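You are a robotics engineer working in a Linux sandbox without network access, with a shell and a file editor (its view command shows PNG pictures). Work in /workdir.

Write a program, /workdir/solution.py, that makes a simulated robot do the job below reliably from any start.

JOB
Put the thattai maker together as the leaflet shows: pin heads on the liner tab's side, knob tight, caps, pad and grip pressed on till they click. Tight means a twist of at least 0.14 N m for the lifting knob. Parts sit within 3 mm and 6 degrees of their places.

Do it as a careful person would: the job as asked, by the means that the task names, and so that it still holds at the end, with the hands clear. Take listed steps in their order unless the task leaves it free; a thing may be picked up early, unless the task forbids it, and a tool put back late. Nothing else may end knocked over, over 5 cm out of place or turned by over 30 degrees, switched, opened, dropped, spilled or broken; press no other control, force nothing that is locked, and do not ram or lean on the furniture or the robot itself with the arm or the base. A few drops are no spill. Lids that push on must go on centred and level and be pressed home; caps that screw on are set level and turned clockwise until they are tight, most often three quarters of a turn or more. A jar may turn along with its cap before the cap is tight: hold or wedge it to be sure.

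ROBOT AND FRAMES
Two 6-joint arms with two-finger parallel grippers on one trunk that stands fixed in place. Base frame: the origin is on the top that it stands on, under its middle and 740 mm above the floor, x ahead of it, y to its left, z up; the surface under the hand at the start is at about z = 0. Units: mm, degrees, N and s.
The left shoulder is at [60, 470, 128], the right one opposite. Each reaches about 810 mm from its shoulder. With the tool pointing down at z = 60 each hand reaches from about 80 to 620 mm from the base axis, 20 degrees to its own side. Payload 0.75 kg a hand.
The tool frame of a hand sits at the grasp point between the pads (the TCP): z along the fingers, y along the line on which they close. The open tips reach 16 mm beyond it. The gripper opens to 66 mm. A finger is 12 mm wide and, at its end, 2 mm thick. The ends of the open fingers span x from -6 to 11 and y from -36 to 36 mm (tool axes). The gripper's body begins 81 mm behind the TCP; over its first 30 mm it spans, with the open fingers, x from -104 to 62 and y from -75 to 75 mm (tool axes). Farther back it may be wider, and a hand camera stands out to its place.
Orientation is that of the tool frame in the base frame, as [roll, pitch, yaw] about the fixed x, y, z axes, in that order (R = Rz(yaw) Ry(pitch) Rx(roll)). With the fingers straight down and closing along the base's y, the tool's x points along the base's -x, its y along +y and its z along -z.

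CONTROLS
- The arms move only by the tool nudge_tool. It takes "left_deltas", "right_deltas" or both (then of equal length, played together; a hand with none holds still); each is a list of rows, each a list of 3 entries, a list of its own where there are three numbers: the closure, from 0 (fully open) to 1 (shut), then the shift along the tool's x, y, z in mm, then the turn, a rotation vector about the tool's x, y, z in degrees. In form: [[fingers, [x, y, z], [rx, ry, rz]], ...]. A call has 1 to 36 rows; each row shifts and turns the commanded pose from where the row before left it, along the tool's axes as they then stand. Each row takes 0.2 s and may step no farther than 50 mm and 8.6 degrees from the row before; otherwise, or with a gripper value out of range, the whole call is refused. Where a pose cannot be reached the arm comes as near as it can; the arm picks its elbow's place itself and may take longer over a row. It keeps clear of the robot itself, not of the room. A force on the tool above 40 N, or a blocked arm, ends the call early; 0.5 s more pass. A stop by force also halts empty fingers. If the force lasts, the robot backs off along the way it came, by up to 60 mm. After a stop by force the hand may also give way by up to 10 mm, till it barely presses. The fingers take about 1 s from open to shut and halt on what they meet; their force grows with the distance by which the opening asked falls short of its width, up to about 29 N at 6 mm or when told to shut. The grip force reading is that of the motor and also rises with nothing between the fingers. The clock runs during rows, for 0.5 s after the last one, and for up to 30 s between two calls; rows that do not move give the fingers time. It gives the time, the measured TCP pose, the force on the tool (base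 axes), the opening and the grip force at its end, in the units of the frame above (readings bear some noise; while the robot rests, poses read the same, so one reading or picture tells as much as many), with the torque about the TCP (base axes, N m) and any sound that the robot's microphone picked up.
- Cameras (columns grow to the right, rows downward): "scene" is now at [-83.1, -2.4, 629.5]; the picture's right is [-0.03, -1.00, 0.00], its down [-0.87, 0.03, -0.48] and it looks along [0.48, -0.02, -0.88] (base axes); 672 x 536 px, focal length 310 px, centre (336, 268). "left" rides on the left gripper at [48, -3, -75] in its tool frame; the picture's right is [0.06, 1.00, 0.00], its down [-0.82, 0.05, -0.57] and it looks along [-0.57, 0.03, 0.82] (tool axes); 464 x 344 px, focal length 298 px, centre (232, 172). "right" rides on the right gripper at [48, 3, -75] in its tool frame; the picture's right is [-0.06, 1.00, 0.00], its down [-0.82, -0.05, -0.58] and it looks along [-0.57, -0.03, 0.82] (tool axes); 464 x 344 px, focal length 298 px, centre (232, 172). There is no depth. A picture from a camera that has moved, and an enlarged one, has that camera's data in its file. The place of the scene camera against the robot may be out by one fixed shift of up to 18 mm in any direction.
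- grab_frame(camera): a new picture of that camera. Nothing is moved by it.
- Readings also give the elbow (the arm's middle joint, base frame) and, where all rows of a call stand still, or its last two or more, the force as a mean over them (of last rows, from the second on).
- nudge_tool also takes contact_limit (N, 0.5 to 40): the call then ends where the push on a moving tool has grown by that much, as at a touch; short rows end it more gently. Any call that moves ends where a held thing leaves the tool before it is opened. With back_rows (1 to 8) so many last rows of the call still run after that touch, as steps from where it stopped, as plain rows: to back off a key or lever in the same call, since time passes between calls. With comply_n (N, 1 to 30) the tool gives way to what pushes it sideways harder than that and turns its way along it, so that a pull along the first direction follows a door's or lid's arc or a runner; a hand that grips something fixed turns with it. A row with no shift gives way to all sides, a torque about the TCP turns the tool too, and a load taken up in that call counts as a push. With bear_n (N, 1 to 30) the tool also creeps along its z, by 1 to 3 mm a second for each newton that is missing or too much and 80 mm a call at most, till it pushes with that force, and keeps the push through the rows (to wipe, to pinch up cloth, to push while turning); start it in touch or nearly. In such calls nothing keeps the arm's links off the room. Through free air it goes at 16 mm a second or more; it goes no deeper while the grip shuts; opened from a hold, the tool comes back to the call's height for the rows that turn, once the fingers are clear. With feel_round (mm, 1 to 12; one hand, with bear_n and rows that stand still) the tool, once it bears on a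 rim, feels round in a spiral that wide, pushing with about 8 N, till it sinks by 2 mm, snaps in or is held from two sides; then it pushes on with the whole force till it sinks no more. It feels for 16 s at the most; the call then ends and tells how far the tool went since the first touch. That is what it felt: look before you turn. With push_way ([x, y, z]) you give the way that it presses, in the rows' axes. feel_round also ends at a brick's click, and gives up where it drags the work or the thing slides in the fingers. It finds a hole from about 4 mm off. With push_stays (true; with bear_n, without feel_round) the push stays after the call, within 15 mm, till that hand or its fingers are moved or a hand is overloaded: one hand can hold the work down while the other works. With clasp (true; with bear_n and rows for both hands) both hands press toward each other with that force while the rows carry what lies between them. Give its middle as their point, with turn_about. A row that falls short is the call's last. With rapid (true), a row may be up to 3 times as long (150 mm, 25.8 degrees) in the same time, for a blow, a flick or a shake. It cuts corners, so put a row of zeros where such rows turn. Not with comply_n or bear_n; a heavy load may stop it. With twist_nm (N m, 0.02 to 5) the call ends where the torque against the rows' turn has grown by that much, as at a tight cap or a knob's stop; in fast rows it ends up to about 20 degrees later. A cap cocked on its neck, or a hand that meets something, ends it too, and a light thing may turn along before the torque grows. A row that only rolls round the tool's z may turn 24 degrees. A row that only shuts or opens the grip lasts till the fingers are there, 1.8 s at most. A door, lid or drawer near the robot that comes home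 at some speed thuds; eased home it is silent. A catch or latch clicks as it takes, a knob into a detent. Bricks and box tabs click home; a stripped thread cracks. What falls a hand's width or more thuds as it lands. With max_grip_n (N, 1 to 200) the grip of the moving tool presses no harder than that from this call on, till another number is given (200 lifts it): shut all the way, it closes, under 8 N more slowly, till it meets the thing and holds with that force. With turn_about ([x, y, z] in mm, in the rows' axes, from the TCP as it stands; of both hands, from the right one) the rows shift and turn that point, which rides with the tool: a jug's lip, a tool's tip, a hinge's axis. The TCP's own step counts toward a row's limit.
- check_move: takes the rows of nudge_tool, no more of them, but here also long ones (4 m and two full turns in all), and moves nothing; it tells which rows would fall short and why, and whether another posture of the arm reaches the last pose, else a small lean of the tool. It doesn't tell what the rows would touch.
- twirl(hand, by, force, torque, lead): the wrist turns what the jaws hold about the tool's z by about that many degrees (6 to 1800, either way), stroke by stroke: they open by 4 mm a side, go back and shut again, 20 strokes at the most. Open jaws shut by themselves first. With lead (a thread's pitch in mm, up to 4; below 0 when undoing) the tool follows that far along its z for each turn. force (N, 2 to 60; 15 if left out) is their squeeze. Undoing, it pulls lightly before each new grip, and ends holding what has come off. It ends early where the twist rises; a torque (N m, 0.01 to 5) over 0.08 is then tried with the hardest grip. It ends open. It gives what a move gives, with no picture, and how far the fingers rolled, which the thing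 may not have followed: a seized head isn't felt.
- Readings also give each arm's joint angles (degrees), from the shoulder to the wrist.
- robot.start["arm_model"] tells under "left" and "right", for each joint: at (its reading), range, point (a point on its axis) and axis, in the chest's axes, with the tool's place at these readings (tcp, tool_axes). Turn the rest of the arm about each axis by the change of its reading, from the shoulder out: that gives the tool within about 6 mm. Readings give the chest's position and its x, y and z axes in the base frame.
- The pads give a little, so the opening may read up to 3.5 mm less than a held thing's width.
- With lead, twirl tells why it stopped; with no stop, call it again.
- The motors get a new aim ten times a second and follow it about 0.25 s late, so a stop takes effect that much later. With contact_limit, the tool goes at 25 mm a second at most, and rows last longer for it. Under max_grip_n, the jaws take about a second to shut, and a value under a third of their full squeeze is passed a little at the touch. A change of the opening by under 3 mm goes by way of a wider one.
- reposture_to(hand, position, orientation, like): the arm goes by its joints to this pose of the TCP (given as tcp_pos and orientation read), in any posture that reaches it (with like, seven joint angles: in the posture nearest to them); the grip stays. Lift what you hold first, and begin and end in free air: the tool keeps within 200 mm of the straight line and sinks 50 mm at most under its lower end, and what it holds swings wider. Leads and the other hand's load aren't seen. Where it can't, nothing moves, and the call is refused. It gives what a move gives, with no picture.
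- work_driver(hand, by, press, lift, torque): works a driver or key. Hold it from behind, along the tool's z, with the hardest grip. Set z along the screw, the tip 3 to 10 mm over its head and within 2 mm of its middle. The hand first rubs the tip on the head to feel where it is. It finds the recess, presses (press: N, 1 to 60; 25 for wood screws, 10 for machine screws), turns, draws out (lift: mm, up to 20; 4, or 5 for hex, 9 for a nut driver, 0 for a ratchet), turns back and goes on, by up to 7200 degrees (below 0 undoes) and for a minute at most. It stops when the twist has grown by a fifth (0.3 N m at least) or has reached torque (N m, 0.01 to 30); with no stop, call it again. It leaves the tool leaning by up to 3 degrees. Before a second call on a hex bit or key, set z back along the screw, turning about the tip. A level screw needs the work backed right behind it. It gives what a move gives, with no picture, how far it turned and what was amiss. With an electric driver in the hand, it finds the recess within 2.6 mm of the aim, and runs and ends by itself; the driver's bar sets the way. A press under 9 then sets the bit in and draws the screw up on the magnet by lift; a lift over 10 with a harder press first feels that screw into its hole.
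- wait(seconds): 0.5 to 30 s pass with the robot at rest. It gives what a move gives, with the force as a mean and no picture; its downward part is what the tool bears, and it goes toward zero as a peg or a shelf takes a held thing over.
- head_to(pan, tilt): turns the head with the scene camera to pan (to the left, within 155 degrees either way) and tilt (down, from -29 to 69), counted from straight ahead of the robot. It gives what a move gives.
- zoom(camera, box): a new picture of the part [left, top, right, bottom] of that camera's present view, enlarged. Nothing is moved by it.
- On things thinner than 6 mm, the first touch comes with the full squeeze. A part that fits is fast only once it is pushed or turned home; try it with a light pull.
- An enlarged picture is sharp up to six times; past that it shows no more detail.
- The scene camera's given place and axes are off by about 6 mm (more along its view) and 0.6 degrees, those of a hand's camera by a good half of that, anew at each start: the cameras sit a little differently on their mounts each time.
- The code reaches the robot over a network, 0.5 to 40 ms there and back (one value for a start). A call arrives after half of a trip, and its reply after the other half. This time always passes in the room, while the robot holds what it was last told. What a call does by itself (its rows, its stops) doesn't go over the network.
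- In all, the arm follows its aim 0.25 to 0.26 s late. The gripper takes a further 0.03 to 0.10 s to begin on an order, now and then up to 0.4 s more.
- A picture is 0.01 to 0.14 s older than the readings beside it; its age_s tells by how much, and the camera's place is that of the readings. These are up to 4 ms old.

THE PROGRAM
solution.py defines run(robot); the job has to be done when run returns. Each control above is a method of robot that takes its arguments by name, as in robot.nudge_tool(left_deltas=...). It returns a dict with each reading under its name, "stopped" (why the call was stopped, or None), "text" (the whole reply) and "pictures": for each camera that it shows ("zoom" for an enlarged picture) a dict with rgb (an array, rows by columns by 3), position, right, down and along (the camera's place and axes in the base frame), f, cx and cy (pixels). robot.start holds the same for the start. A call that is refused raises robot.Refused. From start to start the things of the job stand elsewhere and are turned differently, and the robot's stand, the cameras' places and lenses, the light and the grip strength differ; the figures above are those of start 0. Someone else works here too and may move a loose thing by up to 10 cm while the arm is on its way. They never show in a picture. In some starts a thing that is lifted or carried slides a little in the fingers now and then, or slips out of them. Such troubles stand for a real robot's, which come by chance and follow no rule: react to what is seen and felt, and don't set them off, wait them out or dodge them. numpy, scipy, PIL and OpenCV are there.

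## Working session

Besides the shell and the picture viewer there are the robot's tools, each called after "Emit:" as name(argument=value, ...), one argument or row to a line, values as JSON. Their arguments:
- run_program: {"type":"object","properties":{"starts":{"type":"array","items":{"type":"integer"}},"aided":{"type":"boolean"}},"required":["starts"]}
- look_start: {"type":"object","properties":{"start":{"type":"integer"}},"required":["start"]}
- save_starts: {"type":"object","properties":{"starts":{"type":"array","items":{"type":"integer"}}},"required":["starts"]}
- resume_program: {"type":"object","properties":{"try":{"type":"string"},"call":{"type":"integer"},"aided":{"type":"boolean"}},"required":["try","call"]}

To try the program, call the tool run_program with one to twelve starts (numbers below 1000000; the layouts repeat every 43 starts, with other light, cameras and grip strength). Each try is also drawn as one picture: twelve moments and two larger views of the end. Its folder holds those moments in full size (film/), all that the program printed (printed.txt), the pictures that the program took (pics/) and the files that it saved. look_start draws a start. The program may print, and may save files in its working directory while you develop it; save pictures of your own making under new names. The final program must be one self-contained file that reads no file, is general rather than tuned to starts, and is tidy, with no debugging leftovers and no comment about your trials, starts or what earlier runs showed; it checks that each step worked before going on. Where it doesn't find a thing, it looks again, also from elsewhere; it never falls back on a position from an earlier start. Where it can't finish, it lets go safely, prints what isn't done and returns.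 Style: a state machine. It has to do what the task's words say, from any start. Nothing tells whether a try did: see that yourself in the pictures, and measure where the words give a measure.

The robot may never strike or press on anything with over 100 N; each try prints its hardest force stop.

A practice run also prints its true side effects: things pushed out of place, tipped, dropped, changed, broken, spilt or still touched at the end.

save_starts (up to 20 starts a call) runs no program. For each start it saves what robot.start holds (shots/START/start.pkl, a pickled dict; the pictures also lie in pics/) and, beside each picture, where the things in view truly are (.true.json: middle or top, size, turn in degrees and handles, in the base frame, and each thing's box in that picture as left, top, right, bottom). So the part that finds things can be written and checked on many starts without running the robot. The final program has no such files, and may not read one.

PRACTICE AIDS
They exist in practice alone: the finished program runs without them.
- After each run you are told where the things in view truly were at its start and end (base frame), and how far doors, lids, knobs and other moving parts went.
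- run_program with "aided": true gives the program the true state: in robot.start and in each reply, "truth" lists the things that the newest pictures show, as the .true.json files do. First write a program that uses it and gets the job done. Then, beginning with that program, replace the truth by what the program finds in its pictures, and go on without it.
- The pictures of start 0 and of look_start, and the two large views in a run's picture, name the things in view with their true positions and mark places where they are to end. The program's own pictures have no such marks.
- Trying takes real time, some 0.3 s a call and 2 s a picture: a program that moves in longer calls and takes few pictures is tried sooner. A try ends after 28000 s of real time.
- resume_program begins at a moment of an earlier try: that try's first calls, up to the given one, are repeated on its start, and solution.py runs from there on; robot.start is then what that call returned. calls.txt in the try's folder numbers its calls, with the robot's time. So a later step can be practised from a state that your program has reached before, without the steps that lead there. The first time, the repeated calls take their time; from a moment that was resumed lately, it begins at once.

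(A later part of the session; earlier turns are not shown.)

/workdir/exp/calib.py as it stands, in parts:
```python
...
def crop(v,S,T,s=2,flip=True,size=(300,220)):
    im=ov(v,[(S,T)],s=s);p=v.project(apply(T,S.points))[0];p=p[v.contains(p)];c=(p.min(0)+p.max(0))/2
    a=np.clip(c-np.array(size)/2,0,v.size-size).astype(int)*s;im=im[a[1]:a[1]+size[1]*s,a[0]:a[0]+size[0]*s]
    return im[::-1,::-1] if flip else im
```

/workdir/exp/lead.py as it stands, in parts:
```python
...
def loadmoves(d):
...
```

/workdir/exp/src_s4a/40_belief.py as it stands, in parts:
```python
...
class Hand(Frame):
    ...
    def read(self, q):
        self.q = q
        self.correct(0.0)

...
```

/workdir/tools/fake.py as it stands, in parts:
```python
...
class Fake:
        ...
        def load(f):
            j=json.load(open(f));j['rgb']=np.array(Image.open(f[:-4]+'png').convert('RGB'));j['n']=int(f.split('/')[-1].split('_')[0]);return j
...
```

```bash
cd /workdir && cat src/40_belief* src/50_arm*
```

```text
# ---------------------------------------------------------------- what is known, and how well

def spread_of(shift, turn, axes=np.eye(3)):
    """Covariance of a twist with these standard deviations along and about the given axes."""
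    columns = leeway(shift, turn, axes)
    return columns @ columns.T


def carry_twist(T, pivot):
    """Turns a twist in a pose's own axes into a twist in world axes about a pivot."""
    R = T[:3, :3]
    return np.block([[R, np.radians(np.cross(R.T, pivot - T[:3, 3])).T], [np.zeros((3, 3)), R]])


class Belief:
    """A Kalman filter over the small errors of a tree of frames."""

    def __init__(self):
        self.frames, self.P = [], np.zeros((0, 0))

    def enrol(self, frame, size):
        self.frames.append(frame)
        self.P = np.pad(self.P, (0, size))
        return slice(len(self.P) - size, len(self.P))

    def between(self, frame, other, pivot):
        """How the errors move one frame against another, and the covariance of that motion."""
        H = frame.sensitivity(pivot) - other.sensitivity(pivot)
        return H, H @ self.P @ H.T

    def absorb(self, H, fit):
        gain = np.linalg.solve(fit.freedom, H @ self.P).T
        self.P -= gain @ (np.eye(6) - fit.spread) @ gain.T
        for frame in self.frames:
            frame.correct(gain[frame.slots] @ fit.amounts)


class Frame:
    """An uncertain pose that rides on its parent."""

    def __init__(self, belief, parent, local, spread):
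        self.belief, self.slots = belief, belief.enrol(self, len(spread))
        self.attach(parent, local, spread)

    def attach(self, parent, local, spread):
        self.parent, self.local = parent, local
        self.belief.P[self.slots] = self.belief.P.T[self.slots] = 0
        self.loosen(spread)

    def loosen(self, spread):
        self.belief.P[self.slots, self.slots] += spread

    @property
    def T(self):
        return self.local if self.parent is None else self.parent.T @ self.local

    def own_spread(self, shift, turn, about):
        """A spread along and about the axes of another pose, in this frame's terms."""
        A = carry_twist(inv(self.T) @ about, np.zeros(3))
        return A @ spread_of(shift, turn) @ A.T

    def own_sensitivity(self, pivot):
        return carry_twist(self.T, pivot)

    def sensitivity(self, pivot):
        H = np.zeros((6, len(self.belief.P))) if self.parent is None else self.parent.sensitivity(pivot)
        H[:, self.slots] = self.own_sensitivity(pivot)
        return H

    def correct(self, step):
        self.local = self.local @ pose(step[:3], rot(step[3:]))


class Hand(Frame):
    """The true tool pose: each joint is off its reading by a fixed offset and by a drift that goes with the posture."""

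    OFFSET, DRIFT, DRIFT_RANGE = 2.5, 0.5, 45.0

    def __init__(self, trunk, kinematics, q):
        self.kinematics, self.q, self.anchor, self.errors = kinematics, q, q, np.zeros(12)
        super().__init__(trunk.belief, trunk, kinematics.forward(q), np.diag(np.repeat([self.OFFSET, self.DRIFT], 6) ** 2))

    def kinship(self, q):
        return np.exp(-0.5 * (((q - self.anchor) * (1, 1, 1, 0.7, 0.7, 0.4) / self.DRIFT_RANGE) ** 2).sum())

    def error_at(self, q):
        return self.errors[:6] + self.errors[6:] * self.kinship(q)

    def chain(self, q):
        """The true tool pose and joint points for these readings."""
        T, points, _ = self.kinematics.chain(q + self.error_at(q))
        return self.parent.T @ T, apply(self.parent.T, points)

    def meets_wall(self, q):
        """Whether the bend of the upper arm, behind the elbow, swings too far to the left."""
        waist, shoulder = np.radians((q + self.error_at(q))[:2])
        return self.kinematics.shoulder[1] + self.kinematics.mirror * 300 * np.sin(shoulder) * np.sin(waist) > WALL_Y

    def readings_for(self, T, beyond=0.0):
        """The joint readings at which the tool truly has this pose, or None."""
        true = self.kinematics.inverse(inv(self.parent.T) @ T)
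        if true is None:
            return None
        q = true - self.error_at(true - self.errors[:6])
        return q if ((q > JOINT_RANGE[:, 0] - beyond) & (q < JOINT_RANGE[:, 1] + beyond)).all() else None

    def read(self, q):
        self.q = q
        self.correct(0.0)

    def age(self):
        """Forgets the drift as far as the posture has changed."""
        keep = np.repeat([1.0, self.kinship(self.q)], 6)
        self.errors, self.anchor = self.errors * keep, self.q
        self.belief.P[self.slots] *= keep[:, None]
        self.belief.P[:, self.slots] *= keep
        self.loosen(np.diag((1 - keep ** 2) * self.DRIFT ** 2 + np.repeat([0, 0.02 ** 2], 6)))

    def own_sensitivity(self, pivot):
        J = carry_twist(pose(self.T[:3, 3]), pivot) @ self.kinematics.jacobian(self.q + self.error_at(self.q))
        return np.hstack([J, J])

    def correct(self, step):
        self.errors = self.errors + step
        self.local = self.kinematics.forward(self.q + self.error_at(self.q))


class Part(Frame):
    """One piece of the kit. It has no parent while its whereabouts are unknown."""

    def __init__(self, belief, kind):
        super().__init__(belief, None, np.eye(4), np.zeros((6, 6)))
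        self.kind, self.shape = kind, SHAPES[kind]

    @property
    def known(self):
        return self.parent is not None and getattr(self.parent, "known", True)

    @property
    def body(self):
        return self.shape, self.T

    @property
    def middle(self):
        return apply(self.T, self.shape.middle)

    def put(self, parent, T, shift, turn, about=None):
        """Takes the part to be at a world pose, give or take, from now on riding on the parent."""
        self.attach(parent, inv(parent.T) @ T, 0.0)
        self.loosen(self.own_spread(shift, turn, pose(self.middle) if about is None else about))

    def doubt(self):
        """How far the part may have slipped in the fingers or been pushed, if it is not seen where it was."""
        if isinstance(self.parent, Hand):
            return self.own_spread((4, 0.4, 4), (2, 12, 2), self.parent.T @ pose(EZ * 10))
        if isinstance(self.parent, Part):
            return self.own_spread(3, 4, pose(self.middle))
        return self.own_spread((8, 8, 0.3), (0.3, 0.3, 6), pose(self.middle))

    def lose(self):
        self.attach(None, self.T, 0.0)


# ---------------------------------------------------------------- cameras and arms

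class Setback(Exception):
    """A step did not go as planned; the state machine takes stock and tries again."""


class Link:
    """The robot's controls, with an ear on every reply."""

    def __init__(self, robot):
        self.robot, self.start, self.sounds = robot, robot.start, []

    def __getattr__(self, control):
        def call(**arguments):
            try:
                reply = getattr(self.robot, control)(**arguments)
            except self.robot.Refused as refusal:
                raise Setback(f"{control} was refused ({refusal})")
            self.sounds += re.findall(r"[a-z]+", " ".join(re.findall(r"heard: (.*)", reply["text"])))
            return reply
        return call


class Camera:
    def __init__(self, robot, name, frame):
        self.robot, self.name, self.frame = robot, name, frame
        self.lens = View(robot.start["pictures"][name])

    def view(self, centre=None, radius=None):
        """A new picture, enlarged to a sphere if one is given; None if that is out of sight."""
        lens = self.lens
        lens.T = self.frame.T
        if centre is not None:
            pixel, depth = lens.project(centre)
            if depth < 30 or not lens.contains(pixel, -0.7 * radius * lens.f / depth):
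                return None
            half = lens.size * max(radius * lens.f / depth / lens.size[1], 1 / 12)
            if half[0] < 0.47 * lens.size[0]:
                pixel = np.clip(pixel, half, lens.size - half)
                reply = self.robot.zoom(camera=self.name, box=[int(v) for v in np.rint(np.r_[pixel - half, pixel + half])])
                return View(reply["pictures"]["zoom"], lens.T)
        return View(self.robot.grab_frame(camera=self.name)["pictures"][self.name], lens.T)


def line(start, end, step=25.0):
    """Poses along a straight way, without its start."""
    distance, angle = gap(start, end)
    count = int(max(1, np.ceil(distance / step), np.ceil(angle / min(step, 7.0))))
    return [blend(start, end, (k + 1) / count) for k in range(count)]


def play(plans, **options):
    """Plays the commanded poses of one arm or of both together, one to a row; tells whether all were played."""
    poses = {arm: [arm.command] for arm in plans}
    for arm, commands in plans.items():
        for command in commands:
            poses[arm] += line(poses[arm][-1], command, 45)
    count = max(map(len, poses.values()))
    for first in range(0, count - 1, 36):
        batches = {arm: (way + way[-1:] * count)[first:min(first + 37, count)] for arm, way in poses.items()}
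        for arm, batch in batches.items():
            steps = [inv(a) @ b for a, b in zip(batch, batch[1:])]
            options[arm.side + "_deltas"] = [[arm.closure, step[:3, 3].tolist(), rotvec(step).tolist()] for step in steps]
        reply = arm.robot.nudge_tool(**options)
        stopped = reply["stopped"] or "out of reach" in reply["text"]
        for arm, batch in batches.items():
            arm.take_in(reply)
            arm.command = batch[-1]
            if stopped:
                arm.restart()
        if stopped:
            return False
    return True


class Arm:
    """Drives one arm through joint readings; each joint's command leads it by what friction and sag take away."""

    SLACK, SLACK_GROWTH = vec(0.12, 0.46, 0.37, 0.15, 0.19, 0.06), vec(0.07, 0.55, 0.13, 0, 0, 0)  # degrees; more as the arm stretches
    STIFFNESS = vec(0.75, 4.2, 3.9, 1.3, 0.65, 0.15)  # N m per degree
    DROOP = 2.3  # N of its own weight that the arm does not make up for

    def __init__(self, robot, side, trunk):
        self.robot, self.side, self.kinematics = robot, side, Kinematics(side)
        self.hand = Hand(trunk, self.kinematics, self.kinematics.inverse(self.read_pose(robot.start)))
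        m = self.kinematics.mirror
        mount = Rotation.from_matrix([[-0.06 * m, -0.816, -0.575], [0.998, -0.049 * m, -0.034 * m], [0, -0.576, 0.817]])
        self.camera = Camera(robot, side, Frame(trunk.belief, self.hand, pose((48, 3 * m, -75), mount.as_matrix()), spread_of(3, 0.3)))
        self.closure, self.width, self.torque = 0.0, robot.start[side + "_width"], 0.0
        self.load, self.grasp, self.weight = None, None, 0.0
        self.leads, self.lead_spread = np.r_[0, -0.25, np.zeros(10)], np.eye(12) * 0.13 ** 2
        self.restart()

    @property
    def T(self):
        return self.hand.T

    def read_pose(self, reply):
        return pose(reply[self.side + "_tcp_pos"], Rotation.from_euler("xyz", reply[self.side + "_orientation"], degrees=True).as_matrix())

    def take_in(self, reply):
        self.hand.read(self.kinematics.inverse(self.read_pose(reply)))
        self.width, self.torque = reply[self.side + "_width"], -self.T[:3, 2] @ reply[self.side + "_moment"]

    def bodies(self, q=None, opening=None):
        """Fingers, their roots, palm, forearm and upper arm."""
        T, joints = self.hand.chain(self.hand.q if q is None else q)
        opening = self.width if opening is None else opening
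        limbs = [(LIMB, pose(joints[k], axes_along(joints[k + 1] - joints[k]))) for k in (2, 1)]
        return fingers_at(FINGERS, T, opening) + fingers_at(FINGER_ROOTS, T, opening) + [(PALM, T)] + limbs

    def restart(self):
        """After a stop, the command begins anew about where the arm stands."""
        self.command = self.kinematics.forward(self.hand.q)
        self.leads[6:] = self.lead_spread[6:] = self.lead_spread.T[6:] = 0
        self.unsettle(0.0, 2.5, 0.6)

    def unsettle(self, sag, shift=0.0, turn=0.0):
        """The joints' sag, and the robot's own idea of the commanded pose, may have changed by about this much."""
        A = carry_twist(self.command, np.zeros(3))
        self.lead_spread[:6, :6] += np.eye(6) * sag ** 2
        self.lead_spread[6:, 6:] += A @ spread_of(shift, turn) @ A.T

    def lead_terms(self, q):
        """How sag and a mismatch of the commanded pose add up to each joint's lead."""
        mismatch = np.linalg.solve(self.kinematics.jacobian(q), carry_twist(np.eye(4), self.kinematics.forward(q)[:3, 3]))
        return np.hstack([np.eye(6), mismatch])

    def learn(self, q, sense):
        """Corrects the leads by how far the readings are from those that were aimed at."""
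        H, miss = self.lead_terms(q), np.clip(q - self.hand.q, -2.5, 2.5)
        jitter = np.linalg.solve(self.kinematics.jacobian(q), leeway(1.2, 0.6))
        noise = jitter @ jitter.T + np.diag(np.where(np.abs(sense) < 1, 1.0, 0.002))
        gain = self.lead_spread @ H.T @ np.linalg.inv(H @ self.lead_spread @ H.T + noise)
        self.leads += gain @ miss
        self.lead_spread -= gain @ H @ self.lead_spread

    def command_for(self, q, sense, force=0.0):
        """The command that gives these readings while the tool bears its load and pushes with a force."""
        force = force + EZ * (self.weight + self.DROOP)
        bend = np.degrees(self.kinematics.jacobian(q + self.hand.error_at(q))[:3]).T @ force / 1000 / self.STIFFNESS
        slack = self.SLACK + self.SLACK_GROWTH * np.sin(np.radians(q[1] + ELBOW_OFFSET))
        return self.kinematics.forward(q + bend + slack * sense + self.lead_terms(q) @ self.leads)

    def leaning(self, force, advancing=False):
        """Commands under which the tool, where it stands, comes to push with a force."""
        J = self.kinematics.jacobian(self.hand.q + self.hand.error_at(self.hand.q))
        sense = np.clip(np.linalg.solve(J, np.r_[unit(force), 0, 0, 0]) / 0.05, -1, 1) * advancing
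        goal = self.command_for(self.hand.q, sense, force)
        return [blend(self.command, goal, share) for share in (0.2, 0.4, 0.6, 0.8, 1, 1, 1)]

    def roll(self, degrees, step, **options):
        """Turns the last joint alone, by so many degrees a row."""
        angles = np.linspace(0, degrees, int(np.ceil(abs(degrees) / step)) + 1)[1:]
        return play({self: [self.command @ pose(rotation=rot(EZ * angle)) for angle in angles]}, **options)

    def follow(self, path, free=True, **options):
        """Goes through joint readings, then slackens so that nothing creeps. In free air it learns the leads."""
        start = self.hand.q
        before = ([start] + path)[-2]
        last = np.abs(path[-1] - before).max()
        path = path[:-1] + [path[-1] + (before - path[-1]) * rest / last for rest in (1.0, 0.45, 0.15) if rest < 0.7 * last] + path[-1:]
        senses = [np.clip((q - before) * min(len(path), 8) / 0.08, -1, 1) for before, q in zip([start] + path, path)]
        stages = [(start, senses[0])] + list(zip(path, senses)) + [(path[-1], senses[-1])] * 2 + [(path[-1], np.zeros(6))]
        arrived = play({self: [self.command_for(q, sense) for q, sense in stages]}, **options)
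        self.unsettle(0.007 + 0.004 * min(10, np.abs(path[-1] - start).max()), 0.22, 0.07)
        if arrived and free:
            self.learn(path[-1], senses[-1])
        return arrived

    def joints_along(self, poses):
        path = [self.hand.readings_for(T, 3.0) for T in poses]
        if any(q is None for q in path):
            raise Setback(f"the {self.side} arm does not reach")
        return path

    def move(self, *targets, step=10.0, free=True, **options):
        """Straight lines through true tool poses."""
        poses = [self.T]
        for target in targets:
            poses += line(poses[-1], target, step)
        return self.follow(self.joints_along(poses[1:]), free, **options)

    def settle(self, target, within=0.6, step=8.0):
        """Moves to a pose in free air and makes up for what the arm fell short by."""
        for _ in range(4):
            distance, angle = gap(self.T, target)
            if distance < within and angle < within:
                break
            if not self.move(target, step=step):
                raise Setback(f"the {self.side} arm was stopped")

    def jaws(self, opening, rows=1, **options):
        """Opens or shuts the fingers, gradually if over several rows."""
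        self.closure = float(np.clip(1 - opening / FULL_OPENING, 0, 1))
        play({self: [self.command] * (rows + 1)}, **options)
```

```bash
cd /workdir && cat src/30_parts* | sed -n 60,115p; grep -h -m2 -i "leant" runs/027_start141/log.txt | cut -c1-500; grep -h -m2 -i "leant" runs/027_start162/log.txt | cut -c1-500; sed -n 1,60p src/10_kin.py | grep -n "=" | head -5; sed -n 75,134p src/10_kin.py
```

```text
           "cap": [(-75, 119, 32), (-130, 119, 32)], "grip": [(-120, 236, 33.5)]}

BOARD = Shape([box((-165, 165), (-380, 380), (-30, BOARD_TOP))])
TABLE = Shape([box((-300, 900), (-900, 900), (-200, 0))])

# The leaflet leans behind the board: its card and the room that it takes, from the middle of its lower edge,
# and all the room that it may take, in the board's frame.
CARD = Shape([np.array([(x, y, z) for x, z in ((0, 7), (150, 264), (1, 6.4), (151, 263.4)) for y in (-210, 210)], float)])
LEAFLET = Shape([np.array([(x, y, z) for x, z in ((-14, 0), (145, 275), (200, 0), (200, 275)) for y in (-218, 218)], float)])
BACKGROUND = Shape([np.array([(x, y, z) for x, z in ((175, 0), (330, 275), (450, 0), (450, 275)) for y in (-280, 340)], float)])

# Colour class, length and width from above, and the tilts (degrees) at which each kind may come to rest.
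LOOKS = {"base": ("metal", 160, 160, [0]), "liner": ("metal", 140, 140, [0]), "plate": ("metal", 140, 140, [0]),
         "lever": ("metal", 180, 16, [0, 90]), "pin": ("brass", 70, 11, [84, 180]), "cap": ("orange", 21, 21, [0, 90, 180]),
         "grip": ("red", 74, 24, [90]), "pad": ("blue", 25, 25, [0, 45, 90, 135, 180]), "knob": ("black", 30, 30, [0, 70, 90, 180])}

STANDS = Shape([box(x + vec(-12, 12), y + vec(-0.4, 0.4) * LOOKS[kind][1], (BOARD_TOP, z))
                for kind, cradles in CRADLES.items() for x, y, z in cradles])

# The robot: hand in tool axes, limbs along z from their joints, feet and camera pole in the base frame.
TIP_Z, TIP_X, FULL_OPENING = 15.5, 4.0, 66.0
FINGER = np.array([(x, y, TIP_Z) for x in (-1, 9) for y in (0, 1.5)] + [(x, y, -55.5) for x in (-26.5, 23) for y in (7.1, 34)])
FINGERS = [Shape([FINGER * (1, side, 1)]) for side in (1, -1)]
FINGER_ROOTS = [Shape([box((-28, 28), (side * 6, side * 36), (-80, -46), 5)]) for side in (1, -1)]
PALM = Shape([box((-22, 26), (-75, 75), (-108, -80)), box((-26, 26), (-34, 34), (-215, -108)),
              box((24, 62), (-12, 12), (-94, -70), 5), box((-70, -26), (-14, 14), (-142, -112)),
              np.array([(x, y, z) for x, z in ((-104, -93), (-63, -112), (-77, -143), (-119, -123)) for y in (-24, 24)], float)])
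LIMB = Shape([lathe([(-25, 36), (325, 36)], sides=8)])
FIXTURES = Shape([lathe([(0, 52), (40, 52)], sides=12), np.vstack([lathe([(0, 28)], 2, at, 8) for at in ((0, 0, 0), (-120, 0, 480))])]
                 + [lathe([(0, r), (top, r)], 2, (60, y, 0), 12) for y in (-470, 470) for r, top in ((102, 22), (68, 90), (55, 150))])
WALL_Y = 568.0
WALL = Shape([box((-300, 900), (WALL_Y, 800), (-100, 900))])


def fingers_at(shapes, T, opening):
    return [(shape, T @ pose(EY * side * opening / 2)) for shape, side in zip(shapes, (1, -1))]


def axes_along(z):
    """Some axes whose z has this direction."""
    z = unit(z)
    x = unit(np.cross(z, EZ) if abs(z[2]) < 0.99 else np.cross(EY, z))
    return np.column_stack([x, np.cross(z, x), z])


def clearance(bodies, obstacles, enough=25.0):
    """The least distance from the edges of some (shape, pose) bodies to others, up to what is enough."""
    least = enough
    for shape, T in bodies:
        for other, U in obstacles:
            if np.linalg.norm(apply(T, shape.middle) - apply(U, other.middle)) < shape.radius + other.radius + least:
                V = inv(U) @ T
                least = min(least, other.distance(apply(V, shape.skeleton), enough).min())
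                if other.radius < 2 * shape.radius:
                    least = min(least, shape.distance(apply(inv(V), other.skeleton), enough).min())
    return least
[239 496s]   >> nudge_tool stopped= stopped in row 19 (left hand): the arm was blocked (upper arm on something outside); the commanded pose is now the measured one the left upper arm leant on something, up to 45 N hardest press of base, trunk or arm so far: 45 N stops so far: 1 stopped in row 19 (left hand): the arm was blocked (upper arm on something outside); the commanded pose is now the measured one
[240 504s]   >> nudge_tool stopped= None the left upper arm leant on something, up to 7 N hardest press of base, trunk or arm so far: 45 N stops so far: 1
[388 807s]   >> nudge_tool stopped= None the left upper arm leant on something, up to 35 N hardest press of base, trunk or arm so far: 35 N
[389 808s]   >> nudge_tool stopped= stopped in row 2 (left hand): the arm was blocked (upper arm on something outside); the commanded pose is now the measured one the left upper arm leant on something, up to 40 N hardest press of base, trunk or arm so far: 40 N stops so far: 1 stopped in row 2 (left hand): the arm was blocked (upper arm on something outside); the commanded pose is now the measured one
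13:EX, EY, EZ = np.eye(3)
21:    v = np.asarray(v, float)
35:    return Rotation.from_matrix(matrix[:3, :3]).as_rotvec(degrees=True)
38:def pose(position=(0, 0, 0), rotation=None):
39:    T = np.eye(4)

def cheapest(options):
    """The (cost, ...) option of least cost; None if all are infinite."""
    return min((option for option in options if option[0] < np.inf), key=lambda option: option[0], default=None)


def hand_axes(facing, lean=0.0):
    """Tool axes, fingers down, camera looking along the heading `facing`, tips leaning that way."""
    return rot(EZ * facing) @ np.diag([-1.0, 1.0, -1.0]) @ rot(EY * -lean)


# ---------------------------------------------------------------- arm kinematics

UPPER_ARM, ELBOW_OFFSET, FOREARM, HAND = np.hypot(300.0, 59.55), np.degrees(np.arctan2(59.55, 300.0)), 300.0, 199.8
JOINT_RANGE = np.array([[-45, 130], [-40, 68], [24, 174], [-168, 168], [12, 123], [-171, 171]], float)


class Kinematics:
    """Waist, shoulder, elbow and a spherical wrist; the left arm's angles mirror the right one's."""

    def __init__(self, side):
        self.mirror = 1.0 if side == "right" else -1.0
        self.shoulder = vec(60, -470 * self.mirror, 128)

    def chain(self, q):
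        """The tool pose, and a point and the axis of each joint."""
        m = self.mirror
        waist = rot(EZ * m * q[0])
        elbow = self.shoulder + waist @ rot(EY * (q[1] + ELBOW_OFFSET)) @ EZ * UPPER_ARM
        fore = waist @ rot(EY * (q[1] + q[2]))
        wrist = elbow + fore[:, 2] * FOREARM
        rolled = fore @ rot(EZ * m * q[3])
        tool = rolled @ rot(EY * q[4]) @ rot(EZ * m * q[5])
        points = np.array([self.shoulder, self.shoulder, elbow, wrist, wrist, wrist])
        axes = np.array([m * EZ, waist[:, 1], waist[:, 1], m * fore[:, 2], rolled[:, 1], m * tool[:, 2]])
        return pose(wrist + tool[:, 2] * HAND, tool), points, axes

    def forward(self, q):
        return self.chain(q)[0]

    def jacobian(self, q):
        """Tool shift (mm) and turn (degrees) in base axes for one degree of each joint."""
        T, points, axes = self.chain(q)
        return np.vstack([np.radians(np.cross(axes, T[:3, 3] - points)).T, axes.T])

    def inverse(self, T):
        """Joint angles for a tool pose, or None if the wrist is out of reach."""
        m = self.mirror
        w = T[:3, 3] - T[:3, 2] * HAND - self.shoulder
        span = np.linalg.norm(w)
        cos_bend = (span ** 2 - UPPER_ARM ** 2 - FOREARM ** 2) / (2 * UPPER_ARM * FOREARM)
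        if abs(cos_bend) > 1:
            return None
        bend = np.arccos(cos_bend)
        upper = np.arctan2(np.hypot(w[0], w[1]), w[2]) - np.arctan2(FOREARM * np.sin(bend), UPPER_ARM + FOREARM * cos_bend)
        waist, shoulder, elbow = heading(w), np.degrees(upper) - ELBOW_OFFSET, np.degrees(bend) + ELBOW_OFFSET
        M = (rot(EZ * waist) @ rot(EY * (shoulder + elbow))).T @ T[:3, :3]
        pitch = np.degrees(np.arccos(np.clip(M[2, 2], -1, 1)))
        roll, twist = heading(M[:, 2]), heading((-M[2, 0], M[2, 1]))
        return vec(m * waist, shoulder, elbow, m * roll, pitch, m * twist)
```

```bash
cd /workdir && cat dev/job.py dev/log.py | cut -c1-220; cat exp/lead.py | head -30; grep -h SURVEY runs/027_start141/log.txt | head -2 | cut -c1-400
```

```text
def _wrap(cls,name,after):
    f=getattr(cls,name)
    def g(self,*a,**k):
        t=time.process_time();r=f(self,*a,**k);after(self,r,a,time.process_time()-t);return r
    setattr(cls,name,g)
def _state(name):
    f=getattr(Job,name)
    def g(self):
        dbg('=====',name,self.step.name)
        try: return f(self)
        except Setback as e:
            dbg('SETBACK',self.step.name,name,e,'@',' '.join(f'{x.name}' for x in traceback.extract_tb(e.__traceback__)[2:] if x.name!='g'));raise
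    setattr(Job,name,g)
for _n in 'take_stock search place_base fetch regrasp present insert back_up press straighten screw release verify recover review give_up'.split():
    if hasattr(Job,_n): _state(_n)
def _inhand(a):
    if not a or not a.load: return ''
    D=inv(a.grasp.pinch)@a.load.local@a.grasp.tool@a.grasp.pinch
    return f'inhand {D[:3,3].round(1)} {rotvec(D).round(1)}'
_wrap(Job,'inspect',lambda s,r,a,t:dbg('INS',s.step.name,a,f'seen {r:.2f}',np.round(s.step.misfit(),1),_inhand(s.arm)))
_wrap(Job,'verify',lambda s,r,a,t:dbg('DONE',s.step.name,np.round(s.step.misfit(),1),'base',desc(s.base)))
_wrap(Bench,'survey',lambda s,r,a,t:dbg('SURVEY missing',[n for n,p in s.parts.items() if not p.known],'leaflet',s.leaflet[0] is LEAFLET,s.leaflet[1][:3,3].round(),'base',desc(s.base),'pad',desc(s.parts['pad']),'knob',de
_wrap(Handler,'pinch',lambda s,r,a,t:dbg('PINCH',a[0].side,a[1].kind,desc(a[1]),'w',a[0].width,'q',a[0].hand.q.round(0),'tilt',round(angle_between(a[0].T[:3,2],-EZ)),'off',(inv(a[0].T)@a[1].T@a[2].tool)[:3,3].round(1)))
_wrap(Stager,'lay_down',lambda s,r,a,t:dbg('LAID',a[1][:3,3].round(0),a[1][:3,2].round(1)))
_wrap(Stager,'slide_base',lambda s,r,a,t:dbg('SLID',desc(s.base),round(s.site_cost(s.base.T),2)))
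_wrap(Stager,'best_stroke',lambda s,r,a,t:r and dbg('STROKE',a,round(r[0],2),r[1].side,len(r[3]),r[3][-1][:3,3],round(heading(r[3][-1][:3,0])),f'{t:.0f}s'))
_wrap(Stager,'best_layout',lambda s,r,a,t:dbg('LAYOUT',len(a[1]),len(a[2]),r and round(r[0],2),f'{t:.0f}s'))
_wrap(Job,'fittings',lambda s,r,a,t:dbg('FITTINGS',sorted((round(float(c),1),x.side[0]) for c,x,g in r)[:3]))
_wrap(Arm,'roll',lambda s,r,a,t:dbg('ROLL',np.round(a,1),r,'q',round(s.hand.q[5],1),'lag',round(s.hand.q[5]-s.kinematics.inverse(s.command)[5],2),'tq',round(s.torque,2)))
_wrap(Arm,'leaning',lambda s,r,a,t:len(a)>1 and dbg('LEAN',s.side,a[0].round(1),s.T[:3,3].round(1)))
_run=run
def run(robot):
    try: _run(Spy(robot))
    except Exception as e:
        dbg('SETBACK CRASH',repr(e),' '.join(f'{x.name}:{x.lineno}' for x in traceback.extract_tb(e.__traceback__)[2:] if x.name!='g'));print('CRASH',repr(e))

# ---- DEV
import time,pickle,os,traceback
np.set_printoptions(precision=2,suppress=True,linewidth=200)
_LOG=open('log.txt','w');_ST=dict(n=0,clock=0,truth={},k=0)
def dbg(*a):
    print(f"[{_ST['n']} {_ST['clock']:.0f}s]",*a,file=_LOG);_LOG.flush()
class Spy:
    def __init__(s,r): s._r=r;s.start=r.start;s.Refused=r.Refused
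    def __getattr__(s,k):
        f=getattr(s._r,k)
        def g(**kw):
            _ST['n']+=1
            r=f(**kw);_ST['clock']=r.get('clock',_ST['clock'])
            if 'truth' in r and r['truth']: _ST['truth']=r['truth']
            if k not in('zoom','grab_frame','check_move'):
                t=[l for l in r['text'].split('\n') if l and not l.startswith(('clock','left_','right_','chest','head ','left joints allow','right joints allow'))]
                t=' '.join(t)
                if r['stopped'] or k not in('nudge_tool','wait','head_to') or len(t)>0: dbg('  >>',k,'stopped=',r['stopped'],t[:400])
            return r
        return g
def ovl(view,bodies,screens,flip):
    im=view.rgb.copy()
    im=(255*(im/255.)**.75).astype(np.uint8)
    X=visible_edges(view,bodies,screens,4.0)[0]
    for u,v in np.rint(view.project(X)[0]).astype(int): im[v,u]=(255,0,255)
    return im[::-1,::-1] if flip else im
_obs=Bench.observe
def observe(self,camera,view,parts,anchor,slack=.12,**k):
    t=time.process_time();fit=_obs(self,camera,view,parts,anchor,slack,**k)
    name='all' if anchor is self.world else parts[0].kind
    if fit is None: dbg('   obs',camera.name,name,'none');return fit
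    dbg('   obs',camera.name,name,f'{fit.score:.2f} n{fit.count}',fit.freedom@fit.amounts,f'a{np.linalg.norm(fit.amounts):.1f} {time.process_time()-t:.1f}s')
    view.T=camera.frame.T
    with open('views.pkl','ab') as f: pickle.dump(dict(n=_ST['n'],cam=camera.name,T=view.T,f=view.f,c=view.centre,name=name,score=fit.score,bodies=[(p.kind,p.T) for p in self.parts.values() if p.known],hands=[(a.T,a.widt
    return fit
Bench.observe=observe
_view=Camera.view
def view(self,*a,**k):
    v=_view(self,*a,**k)
    if v is not None: v.n=_ST['n']
    return v
Camera.view=view
_follow=Arm.follow
_play=play
def play(plans,**o):
    pre={a:(a.hand.q,a.command,_ST['clock']) for a in plans};ok=_play(plans,**o)
    with open('moves.pkl','ab') as f:
        for a,c in plans.items(): pickle.dump(dict(n=_ST['n'],side=a.side,q0=pre[a][0],t0=pre[a][2],t1=_ST['clock'],cmd=[pre[a][1]]+list(c),q=a.hand.q,ok=ok,load=a.load and a.load.kind,weight=a.weight,goal=_ST.pop('goal'
    return ok
def follow(self,path,free=True,**k):
    _ST['goal']=(path,free)
    ok=_follow(self,path,free,**k);A=self.kinematics.forward(path[-1]);B=self.kinematics.forward(self.hand.q)
    dbg('   mv',self.side[0],len(path),'' if free else 'C',self.T[:3,3].round(1),'err',B[:3,3]-A[:3,3],'dq',self.hand.q-path[-1],'w',self.width,'' if ok else 'STOP')
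    return ok
Arm.follow=follow
KIND={'hinged base':'base','liner disc':'liner','top plate':'plate','lever arm':'lever','hinge pin':'pin','pin cap':'cap','lifting knob':'knob','pressure pad':'pad','hand grip':'grip','teal parts board':'board'}
def desc(p):
    T=p.T
    return f"{p.middle.round(1)} "+(f"tilt {angle_between(T[:3,2],EZ):.0f} hd {heading(T[:3,2]):.0f}" if p.kind in TURNED else f"yaw {heading(T[:3,0]):.1f} tilt {angle_between(T[:3,2],EZ):.1f}")
exec(open('/workdir/exp/hdr.py').read())
def loadmoves(d):
    M=[]
    with open(d+'/moves.pkl','rb') as f:
        while True:
            try: M.append(pickle.load(f))
            except EOFError: break
    for m in M:
        K=Kinematics(m['side']);m['c']=np.array([K.inverse(T) for T in m['cmd']]);m['run']=d
    return M
[21 9s] SURVEY missing ['knob'] leaflet True [452.   2.  16.] base [291.7  10.1  49. ] yaw 6.2 tilt 0.0 pad [156.5 305.   19. ] tilt 0 hd 58 knob [ 0.  0. 14.] tilt 0 hd 0 40s
[58 156s] SURVEY missing [] leaflet True [452.   2.  16.] base [237.9  -4.2  49. ] yaw -87.5 tilt 0.0 pad [155.5 304.6  19. ] tilt 0 hd 46 knob [188.9 370.5  14. ] tilt 0 hd -141 4s
```

```bash
cd /workdir && cat src/60_bench*
```

```text
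# ---------------------------------------------------------------- seeing the bench

def ramp(value, low, high):
    return np.clip((value - low) / (high - low), 0, 1)


def colour_classes(rgb):
    """How much each pixel looks like each material, from 0 to 1."""
    hue, saturation, value = cv2.split(cv2.cvtColor(rgb.astype(np.float32) / 255, cv2.COLOR_RGB2HSV))

    def tint(middle, width, least):
        return ramp(np.abs(wrap(hue - middle)), width + 6, width) * ramp(saturation, least - 0.1, least) * ramp(value, 0.08, 0.14)

    return {"teal": tint(177, 22, 0.27), "blue": tint(224, 14, 0.45), "orange": tint(25, 7, 0.66), "red": tint(0, 9, 0.55),
            "brass": tint(47, 9, 0.62), "black": ramp(value, 0.42, 0.26) * ramp(saturation, 0.36, 0.22),
            "metal": ramp(saturation, 0.33, 0.18) * ramp(value, 0.16, 0.26)}


class Plan:
    """The bench as seen from straight above, pieced together from pictures."""

    CELL, LEVEL = 2.0, 22.0
    POINTS = np.stack(np.meshgrid(np.arange(-20, 620, CELL), np.arange(-560, 580, CELL), LEVEL, indexing="ij"), -1)[:, :, 0]

    def __init__(self, views, screens):
        self.eye = views[0].T[:3, 3]
        rgb, self.open = np.zeros(self.POINTS.shape, np.uint8), np.zeros(self.POINTS.shape[:2], bool)
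        for view in views:
            pixels, depth = view.project(self.POINTS)
            inside = view.contains(pixels) & (depth > 0)
            rgb[inside] = cv2.remap(cv2.GaussianBlur(view.rgb, (0, 0), 0.8), pixels.astype(np.float32), None, cv2.INTER_LINEAR)[inside]
            self.open |= inside
        self.classes = colour_classes(rgb)
        for shape, T, margin in screens:
            self.blank(shape, T, margin)

    def blank(self, shape, T, margin):
        self.open[self.open] = ~shape.hides(apply(inv(T), self.at_height(self.POINTS[self.open], 0)), apply(inv(T), self.eye), margin)

    def at_height(self, points, height):
        return self.eye + (points - self.eye) * (self.eye[2] - height) / (self.eye[2] - self.LEVEL)

    def board(self):
        """The pose of the teal board, or None."""
        teal = cv2.morphologyEx((self.classes["teal"] * self.open > 0.5).astype(np.uint8), cv2.MORPH_OPEN, np.ones((3, 3)))
        _, labels, stats, _ = cv2.connectedComponentsWithStats(teal)
        felt = self.at_height(self.POINTS[(teal > 0) & (stats[labels, cv2.CC_STAT_AREA] > 400)], BOARD_TOP)
        if len(felt) < 5000:
            return None
        centre, _, angle = cv2.minAreaRect(felt[:, :2].astype(np.float32))
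        return pose((*centre, 0), rot(EZ * ((angle + 45) % 90 - 45)))

    def spots(self, kind, count):
        """Where patches of a kind's colour and size lie, the likeliest first."""
        colour, length, width, _ = LOOKS[kind]
        image = (self.classes[colour] * self.open).astype(np.float32)
        steps = np.arange(-(length // 4) - 8, length // 4 + 9) * self.CELL
        x, y = np.meshgrid(steps, steps, indexing="ij")
        response = np.zeros_like(image)
        for angle in np.radians(np.arange(0, 180, 5)) if length > width else [0.0]:
            along, across = x * np.cos(angle) + y * np.sin(angle), y * np.cos(angle) - x * np.sin(angle)
            out = np.hypot(np.maximum(np.abs(along) - (length - width) / 2, 0), across) - width / 2
            core, ring = out < -1, (out > 5) & (out < 13)
            response = np.maximum(response, cv2.filter2D(image, -1, core / core.sum() - 0.8 * ring / ring.sum(), borderType=cv2.BORDER_CONSTANT))
        found = []
        while len(found) < count and response.max() > 0.15:
            found.append(self.POINTS[np.unravel_index(response.argmax(), response.shape)])
            response[np.linalg.norm(self.POINTS - found[-1], axis=2) < 0.5 * length + 8] = 0
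        return found


def scan(view, shape, poses, reach, screens):
    """Slides each pose over the bench to where its outline meets most edges; the best come first."""
    steps = np.linspace(-reach, reach, 17)
    shifts = np.stack(np.meshgrid(steps, steps, 0.0), -1).reshape(-1, 3)
    ranked = []
    for T in poses:
        points, directions, _ = visible_edges(view, [(shape, T)], screens)
        if len(points) > 8:
            pixels, normals, flow = image_motion(view, points, directions, T[:3, 3])
            bins = np.round(np.arctan2(normals[:, 1], normals[:, 0]) * 8 / np.pi).astype(int) % 8
            moved = np.clip(np.rint(pixels + (flow[:, :, :3] @ shifts.T).transpose(2, 0, 1)), 0, view.size - 1).astype(int)
            merit = (view.edge_maps(3)[bins, moved[..., 1], moved[..., 0]] - 0.4).sum(1)
            ranked.append((merit.max(), shifted(T, shifts[merit.argmax()])))
    return [T for _, T in sorted(ranked, key=lambda entry: -entry[0])]


class Bench:
    """The robot, the parts, and the looking that keeps track of them."""

    KIT = {"base": "base", "liner": "liner", "plate": "plate", "lever": "lever", "grip": "grip", "low pin": "pin", "high pin": "pin",
           "low cap": "cap", "high cap": "cap", "pad": "pad", "knob": "knob"}
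    SEEN, SURE = 0.42, 0.6

    def __init__(self, robot):
        self.robot, self.belief = robot, Belief()
        self.world = Frame(self.belief, None, np.eye(4), np.zeros((6, 6)))
        self.trunk = Frame(self.belief, self.world, np.eye(4), spread_of((10, 10, 2), (0.2, 0.2, 0.7)))
        self.left, self.right = self.arms = [Arm(robot, side, self.trunk) for side in ("left", "right")]
        self.head = Camera(robot, "scene", Frame(self.belief, self.world, np.eye(4), np.zeros((6, 6))))
        self.parts = {name: Part(self.belief, kind) for name, kind in self.KIT.items()}
        self.base, self.board, self.leaflet = self.parts["base"], None, None

    def other(self, arm):
        return self.right if arm is self.left else self.left

    def resting(self):
        return [part for part in self.parts.values() if part.known and not isinstance(part.parent, Hand)]

    def family(self, part):
        """A part and all that is mounted on it."""
        return [part] + [member for child in self.parts.values() if child.parent is part for member in self.family(child)]

    def ground(self, point):
        return BOARD_TOP if (np.abs(apply(inv(self.board), point)[:2]) < (165, 380)).all() else 0.0

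    def screens(self, camera, shown=()):
        """All that may hide the shown parts from a camera."""
        found = [(*part.body, 1.5 if isinstance(part.parent, Hand) else -0.1) for part in self.parts.values() if part.known and part not in shown]
        for arm in self.arms:
            bodies = arm.bodies()
            found += [(*body, 1.0) for body in bodies[:2]] if camera is arm.camera else [(*body, 2.0) for body in bodies]
        return found + [(FIXTURES, self.trunk.T, 0.0)]

    def match(self, camera, view, parts, anchor, slack):
        """Fits parts that ride on one frame to a picture, within what the belief allows."""
        bodies, screens = [part.body for part in parts], self.screens(camera, parts)
        view.T = camera.frame.T
        points = visible_edges(view, bodies, screens, 8.0)[0]
        if len(points) < 6:
            return None, None
        pivot, extent = points.mean(0), 2 * points.std(0).max() + 2
        sight = pivot - view.T[:3, 3]
        H, spread = self.belief.between(anchor, camera.frame, pivot)
        blur = spread_of((slack, slack, slack + 0.25 * np.linalg.norm(sight) / extent), np.degrees(2 * slack / extent), axes_along(sight))
        return H, Fit(view, bodies, pivot, np.linalg.cholesky(spread + blur), screens)

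    def observe(self, camera, view, parts, anchor, slack=0.12):
        """Corrects the belief by a good fit; a part that fits badly is also sought farther off. Gives the fit."""
        for arm in self.arms:
            arm.hand.age()
        view = view.coarse(parts[0].middle, DETAIL.get(parts[0].kind, np.inf)) if len(parts) == 1 else view
        H, fit = self.match(camera, view, parts, anchor, slack)
        if fit and anchor is not self.world and fit.count > 25 and (fit.score < self.SURE or np.linalg.norm(fit.amounts) > 4):
            doubt = anchor.doubt()
            anchor.loosen(doubt)
            wider = self.match(camera, view, parts, anchor, slack)[1]
            if wider.score > self.SEEN + 0.1 and wider.merit > fit.merit + 0.1:
                fit = wider
            else:
                anchor.loosen(-doubt)
        if fit and fit.score > self.SEEN:
            self.belief.absorb(H, fit)
        return fit

    def aim_head(self):
        self.robot.head_to(pan=0, tilt=58)
        T = View(self.robot.grab_frame(camera="scene")["pictures"]["scene"]).T
        self.head.frame.attach(self.world, T, spread_of((0, 0, 10), (0.7, 0.7, 0), T[:3, :3].T))

    def find_mount(self, arm):
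        """Learns from the open fingers where the camera sits on its hand."""
        view = arm.camera.view()
        H, spread = self.belief.between(arm.hand, arm.camera.frame, arm.T[:3, 3])
        fit = Fit(view, arm.bodies(opening=FULL_OPENING)[:2], arm.T[:3, 3], np.linalg.cholesky(spread + spread_of(0.15, 0.1)))
        if fit.score > self.SEEN:
            self.belief.absorb(H, fit)

    def rest_poses(self, kind, plan, spot):
        """The ways a kind of part may lie at a spot of the plan, and whether that is in its cradle."""
        shape = SHAPES[kind]
        for cradle in CRADLES.get(kind, ()):
            middle = plan.at_height(spot, cradle[2])
            if (np.abs(apply(inv(self.board), middle) - cradle)[:2] < (14, 10 + 0.2 * LOOKS[kind][1])).all():
                lying = np.eye(3) if kind == "lever" else rot(EX * 90)
                turns = [self.board[:3, :3] @ rot(EZ * yaw) @ lying for yaw in (0, 180)]
                yield [pose(middle - R @ shape.middle, R) for R in turns], True
        poses = []
        for tilt in LOOKS[kind][3]:
            count = 1 if kind in TURNED and tilt % 180 == 0 else int(np.clip(shape.radius * 1.3, 20, 72))
            for yaw in np.linspace(0, 360, count, endpoint=False):
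                R = rot(EZ * yaw) @ rot(EY * tilt)
                lowest = 0.0 if kind in DISCS else (shape.points @ R[2]).min()
                centre = R @ (vec(0, 0, 17 if kind == "base" else 4) if kind in DISCS else shape.middle)
                rise = centre[2] - lowest
                poses.append(pose(plan.at_height(spot, self.support(plan, spot, rise) + rise) - centre, R))
        yield poses, False

    def support(self, plan, spot, rise):
        """The height of what a thing seen at a spot lies on."""
        ground = self.ground(plan.at_height(spot, BOARD_TOP + rise))
        heights = np.arange(50, ground, -0.5)
        feet = np.array([plan.at_height(spot, height + rise) - EZ * rise for height in heights])
        discs = [part for part in self.resting() if part.kind in DISCS]
        return max([ground] + [h for part in discs for h in heights[part.shape.distance(apply(inv(part.T), feet)) < 0.3]])

    def likeness(self, part, view, plan, spot, screens):
        """(cost, part, fitted pose, rest poses, whether level) if a part fits what is seen at a spot."""
        shape = part.shape
        for poses, cradled in self.rest_poses(part.kind, plan, spot):
            trials = []
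            for T in scan(view, shape, poses, 8 + 0.1 * shape.radius, screens)[:3 if shape.radius > 30 else 8]:
                level = cradled or abs(T[2, 2]) > 0.99
                for share in (1.0, 0.5):
                    middle = apply(T, shape.middle)
                    freedom = np.c_[leeway((2, 2, 8), 0, axes_along(middle - view.T[:3, 3])),
                                    leeway(0, (*[2.0 if level else 150 / shape.radius] * 2, 150 / shape.radius))]
                    fit = Fit(view, [(shape, T)], middle, freedom * share, screens, search=share == 1)
                    T = fit.motion @ T
                if fit.score > 0.55:
                    trials.append(((0.45 - fit.score) * fit.count * (1.1 if level else 1), part, T, poses, level))
            if trials:
                return cheapest(trials)
        return (np.inf,)

    def recognise(self, part, camera, plan, spot):
        """Looks closely at a spot; the part, or a like one that fits better there, is known from then on."""
        view = camera.view(spot, part.shape.radius + 25)
        if view:
            view, screens = view.coarse(spot, DETAIL.get(part.kind, np.inf)), self.screens(camera)
            rivals = [other for other in self.parts.values()
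                      if other is part or (other.parent is None and other.kind in DISCS and part.kind in DISCS)]
            best = cheapest(self.likeness(rival, view, plan, spot, screens) for rival in rivals)
            if best:
                _, part, T, poses, level = best
                self.lay(part, T, view.T[:3, 3], poses, level)
                self.observe(camera, view, [part], part)
                plan.blank(*part.body, 3.0)

    def lay(self, part, T, eye, poses, level):
        """Puts a part as fitted onto its support: along the line of sight, and level if it nearly is."""
        like = min(poses, key=lambda U: np.linalg.norm(U[2, :3] - T[2, :3]) if part.kind not in TURNED else abs(U[2, 2] - T[2, 2]))
        middle, R = apply(T, part.shape.middle), T[:3, :3]
        up = R @ like[2, :3]
        level = level and angle_between(up, EZ) < 2.5 + 100 / part.shape.radius
        if level:
            R = rot(unit(np.cross(up, EZ)) * angle_between(up, EZ)) @ R
        middle = eye + (middle - eye) * (apply(like, part.shape.middle)[2] - eye[2]) / (middle[2] - eye[2])
        part.put(self.world, pose(middle - R @ part.shape.middle, R), (8, 8, 0.2 if level else 4), (0.1, 0.1, 4) if level else 5)

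    def find_furniture(self, plan):
        """The board, and the leaflet behind it; if the leaflet's card is not made out, all the room there is shunned."""
        self.board = plan.board()
        if self.board is None:
            raise Setback("the parts board is not in sight")
        view, trials = self.head.view(), []
        for x, y, yaw in itertools.product((195, 225), range(-60, 121, 45), (-3, 3)):
            T = self.board @ pose((x, y, 3), rot(EZ * yaw))
            fit = Fit(view, [(CARD, T)], T[:3, 3], leeway((20, 15, 4), (0.3, 1, 3)), self.screens(self.head))
            trials.append((-fit.score, fit.motion @ T))
        score, T = cheapest(trials)
        self.leaflet = (LEAFLET, T) if -score > 0.72 else (BACKGROUND, self.board)

    def square_board(self):
        """The parts in their cradles tell more exactly where the board lies."""
        offsets = [(apply(inv(self.board), part.middle) - cradle) * (1, 1, 0) for part in self.resting() for cradle in CRADLES.get(part.kind, ())]
        offsets = [offset for offset in offsets if np.linalg.norm(offset) < 20]
        if len(offsets) > 3:
            self.board = self.board @ pose(np.median(offsets, axis=0))

    def survey(self, camera=None):
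        """Checks the loose parts against new pictures and searches for those whose place is unknown."""
        camera = camera or self.head
        views = [camera.view(vec(280, y, 0), 290) for y in (-250, 250)] if camera is self.head else [camera.view()]
        for part in self.resting():
            if part.parent is self.world:
                fits = [self.observe(camera, view, self.family(part), part, 0.5) for view in views]
                fit = max((fit for fit in fits if fit), key=lambda fit: fit.count, default=None)
                if fit and fit.score < self.SEEN:
                    part.lose()
        plan = Plan(views, [(shape, T, 3.0) for shape, T, _ in self.screens(camera)])
        if self.board is None:
            self.find_furniture(plan)
        plan.blank(*self.leaflet, -8.0)
        for part in self.parts.values():
            for spot in plan.spots(part.kind, 4) if part.parent is None else ():
                if part.parent is None:
                    self.recognise(part, camera, plan, spot)
```

```bash
cd /workdir && ls shots | head -50 | tr '\n' ' '; ls shots/12/pics; cat > exp/wall2.py <<'E'
exec(open('/workdir/exp/lead.py').read())
import glob,json
for d in sorted(glob.glob('/workdir/runs/02[67]_start*')):
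    s=int(d.split('start')[1]);L=s%43
    b=None
    for f in glob.glob(f'/workdir/shots/{L}/pics/*scene*.true.json'):
        J=json.load(open(f)); J=J if isinstance(J,list) else J.get('things',J)
        for t in J:
            if 'board' in str(t.get('name',t.get('what',''))): b=t
    M=[m for m in loadmoves(d) if m['side']=='left']
    Q=np.vstack([m['c'] for m in M]);w,sh=np.radians(Q[:,0]),np.radians(Q[:,1])
    y=470-300*np.sin(sh)*np.sin(w);x=60+300*np.sin(sh)*np.cos(w)
    k=y.argmax(); neg=x<-10
    k2=np.where(neg,y,0).argmax()
    print(s,L,'max',round(x[k]),round(y[k]),'x<-10',round(x[k2]),round(y[k2]),{k:v for k,v in b.items() if k in('middle','top','turn','centre','center','turn_deg','yaw')} if b else None)
E
python3 exp/wall2.py
```

```text
0 1 10 11 12 13 14 15 16 17 18 19 2 20 21 22 23 24 25 26 27 28 29 3 30 31 32 33 34 35 36 37 38 39 4 40 41 42 43 44 5 6 7 8 86 9 000_left.json
000_left.png
000_left.true.json
000_right.json
000_right.png
000_right.true.json
000_scene.json
000_scene.png
000_scene.true.json
10 10 max 39 560 x<-10 -10 491 {'centre': [312.0, -11.0, 16.0], 'yaw': -91.0}
15 15 max 48 535 x<-10 -52 509 None
33 33 max 17 487 x<-10 -12 482 None
50 7 max 47 575 x<-10 -11 511 {'centre': [305.0, -20.0, 16.0], 'yaw': -90.0}
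72 29 max 26 553 x<-10 -12 525 {'centre': [317.0, 10.0, 16.0], 'yaw': -90.0}
9 9 max 19 543 x<-10 -13 515 None
129 0 max 26 537 x<-10 -11 521 {'centre': [282.0, -7.0, 16.0], 'yaw': -94.0}
132 3 max 35 563 x<-10 -13 536 {'centre': [255.0, -20.0, 16.0], 'yaw': -90.0}
134 5 max 20 524 x<-10 -13 498 {'centre': [344.0, -3.0, 16.0], 'yaw': -94.0}
135 6 max 30 576 x<-10 -11 496 {'centre': [308.0, -52.0, 16.0], 'yaw': -90.0}
137 8 max 14 568 x<-10 -74 567 None
140 11 max 30 526 x<-10 -12 506 {'centre': [335.0, 2.0, 16.0], 'yaw': -88.0}
141 12 max -53 563 x<-10 -53 563 None
142 13 max 19 523 x<-10 -71 514 {'centre': [294.0, -35.0, 16.0], 'yaw': -89.0}
143 14 max 27 507 x<-10 -12 491 {'centre': [305.0, -20.0, 16.0], 'yaw': -90.0}
146 17 max 20 521 x<-10 -11 503 {'centre': [310.0, -28.0, 16.0], 'yaw': -91.0}
147 18 max 36 529 x<-10 -10 512 {'centre': [298.0, -23.0, 16.0], 'yaw': -90.0}
162 33 max -58 557 x<-10 -58 557 None
```

```bash
cd /workdir && python3 - <<'E'
from PIL import Image
ims=[Image.open(f'shots/{k}/pics/000_scene.png').crop((0,0,400,536)) for k in (12,33,8)]
W=Image.new('RGB',(1200,536))
for i,m in enumerate(ims): W.paste(m,(400*i,0))
W.save('pics/m.png')
E
```

```text
(no output)
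```

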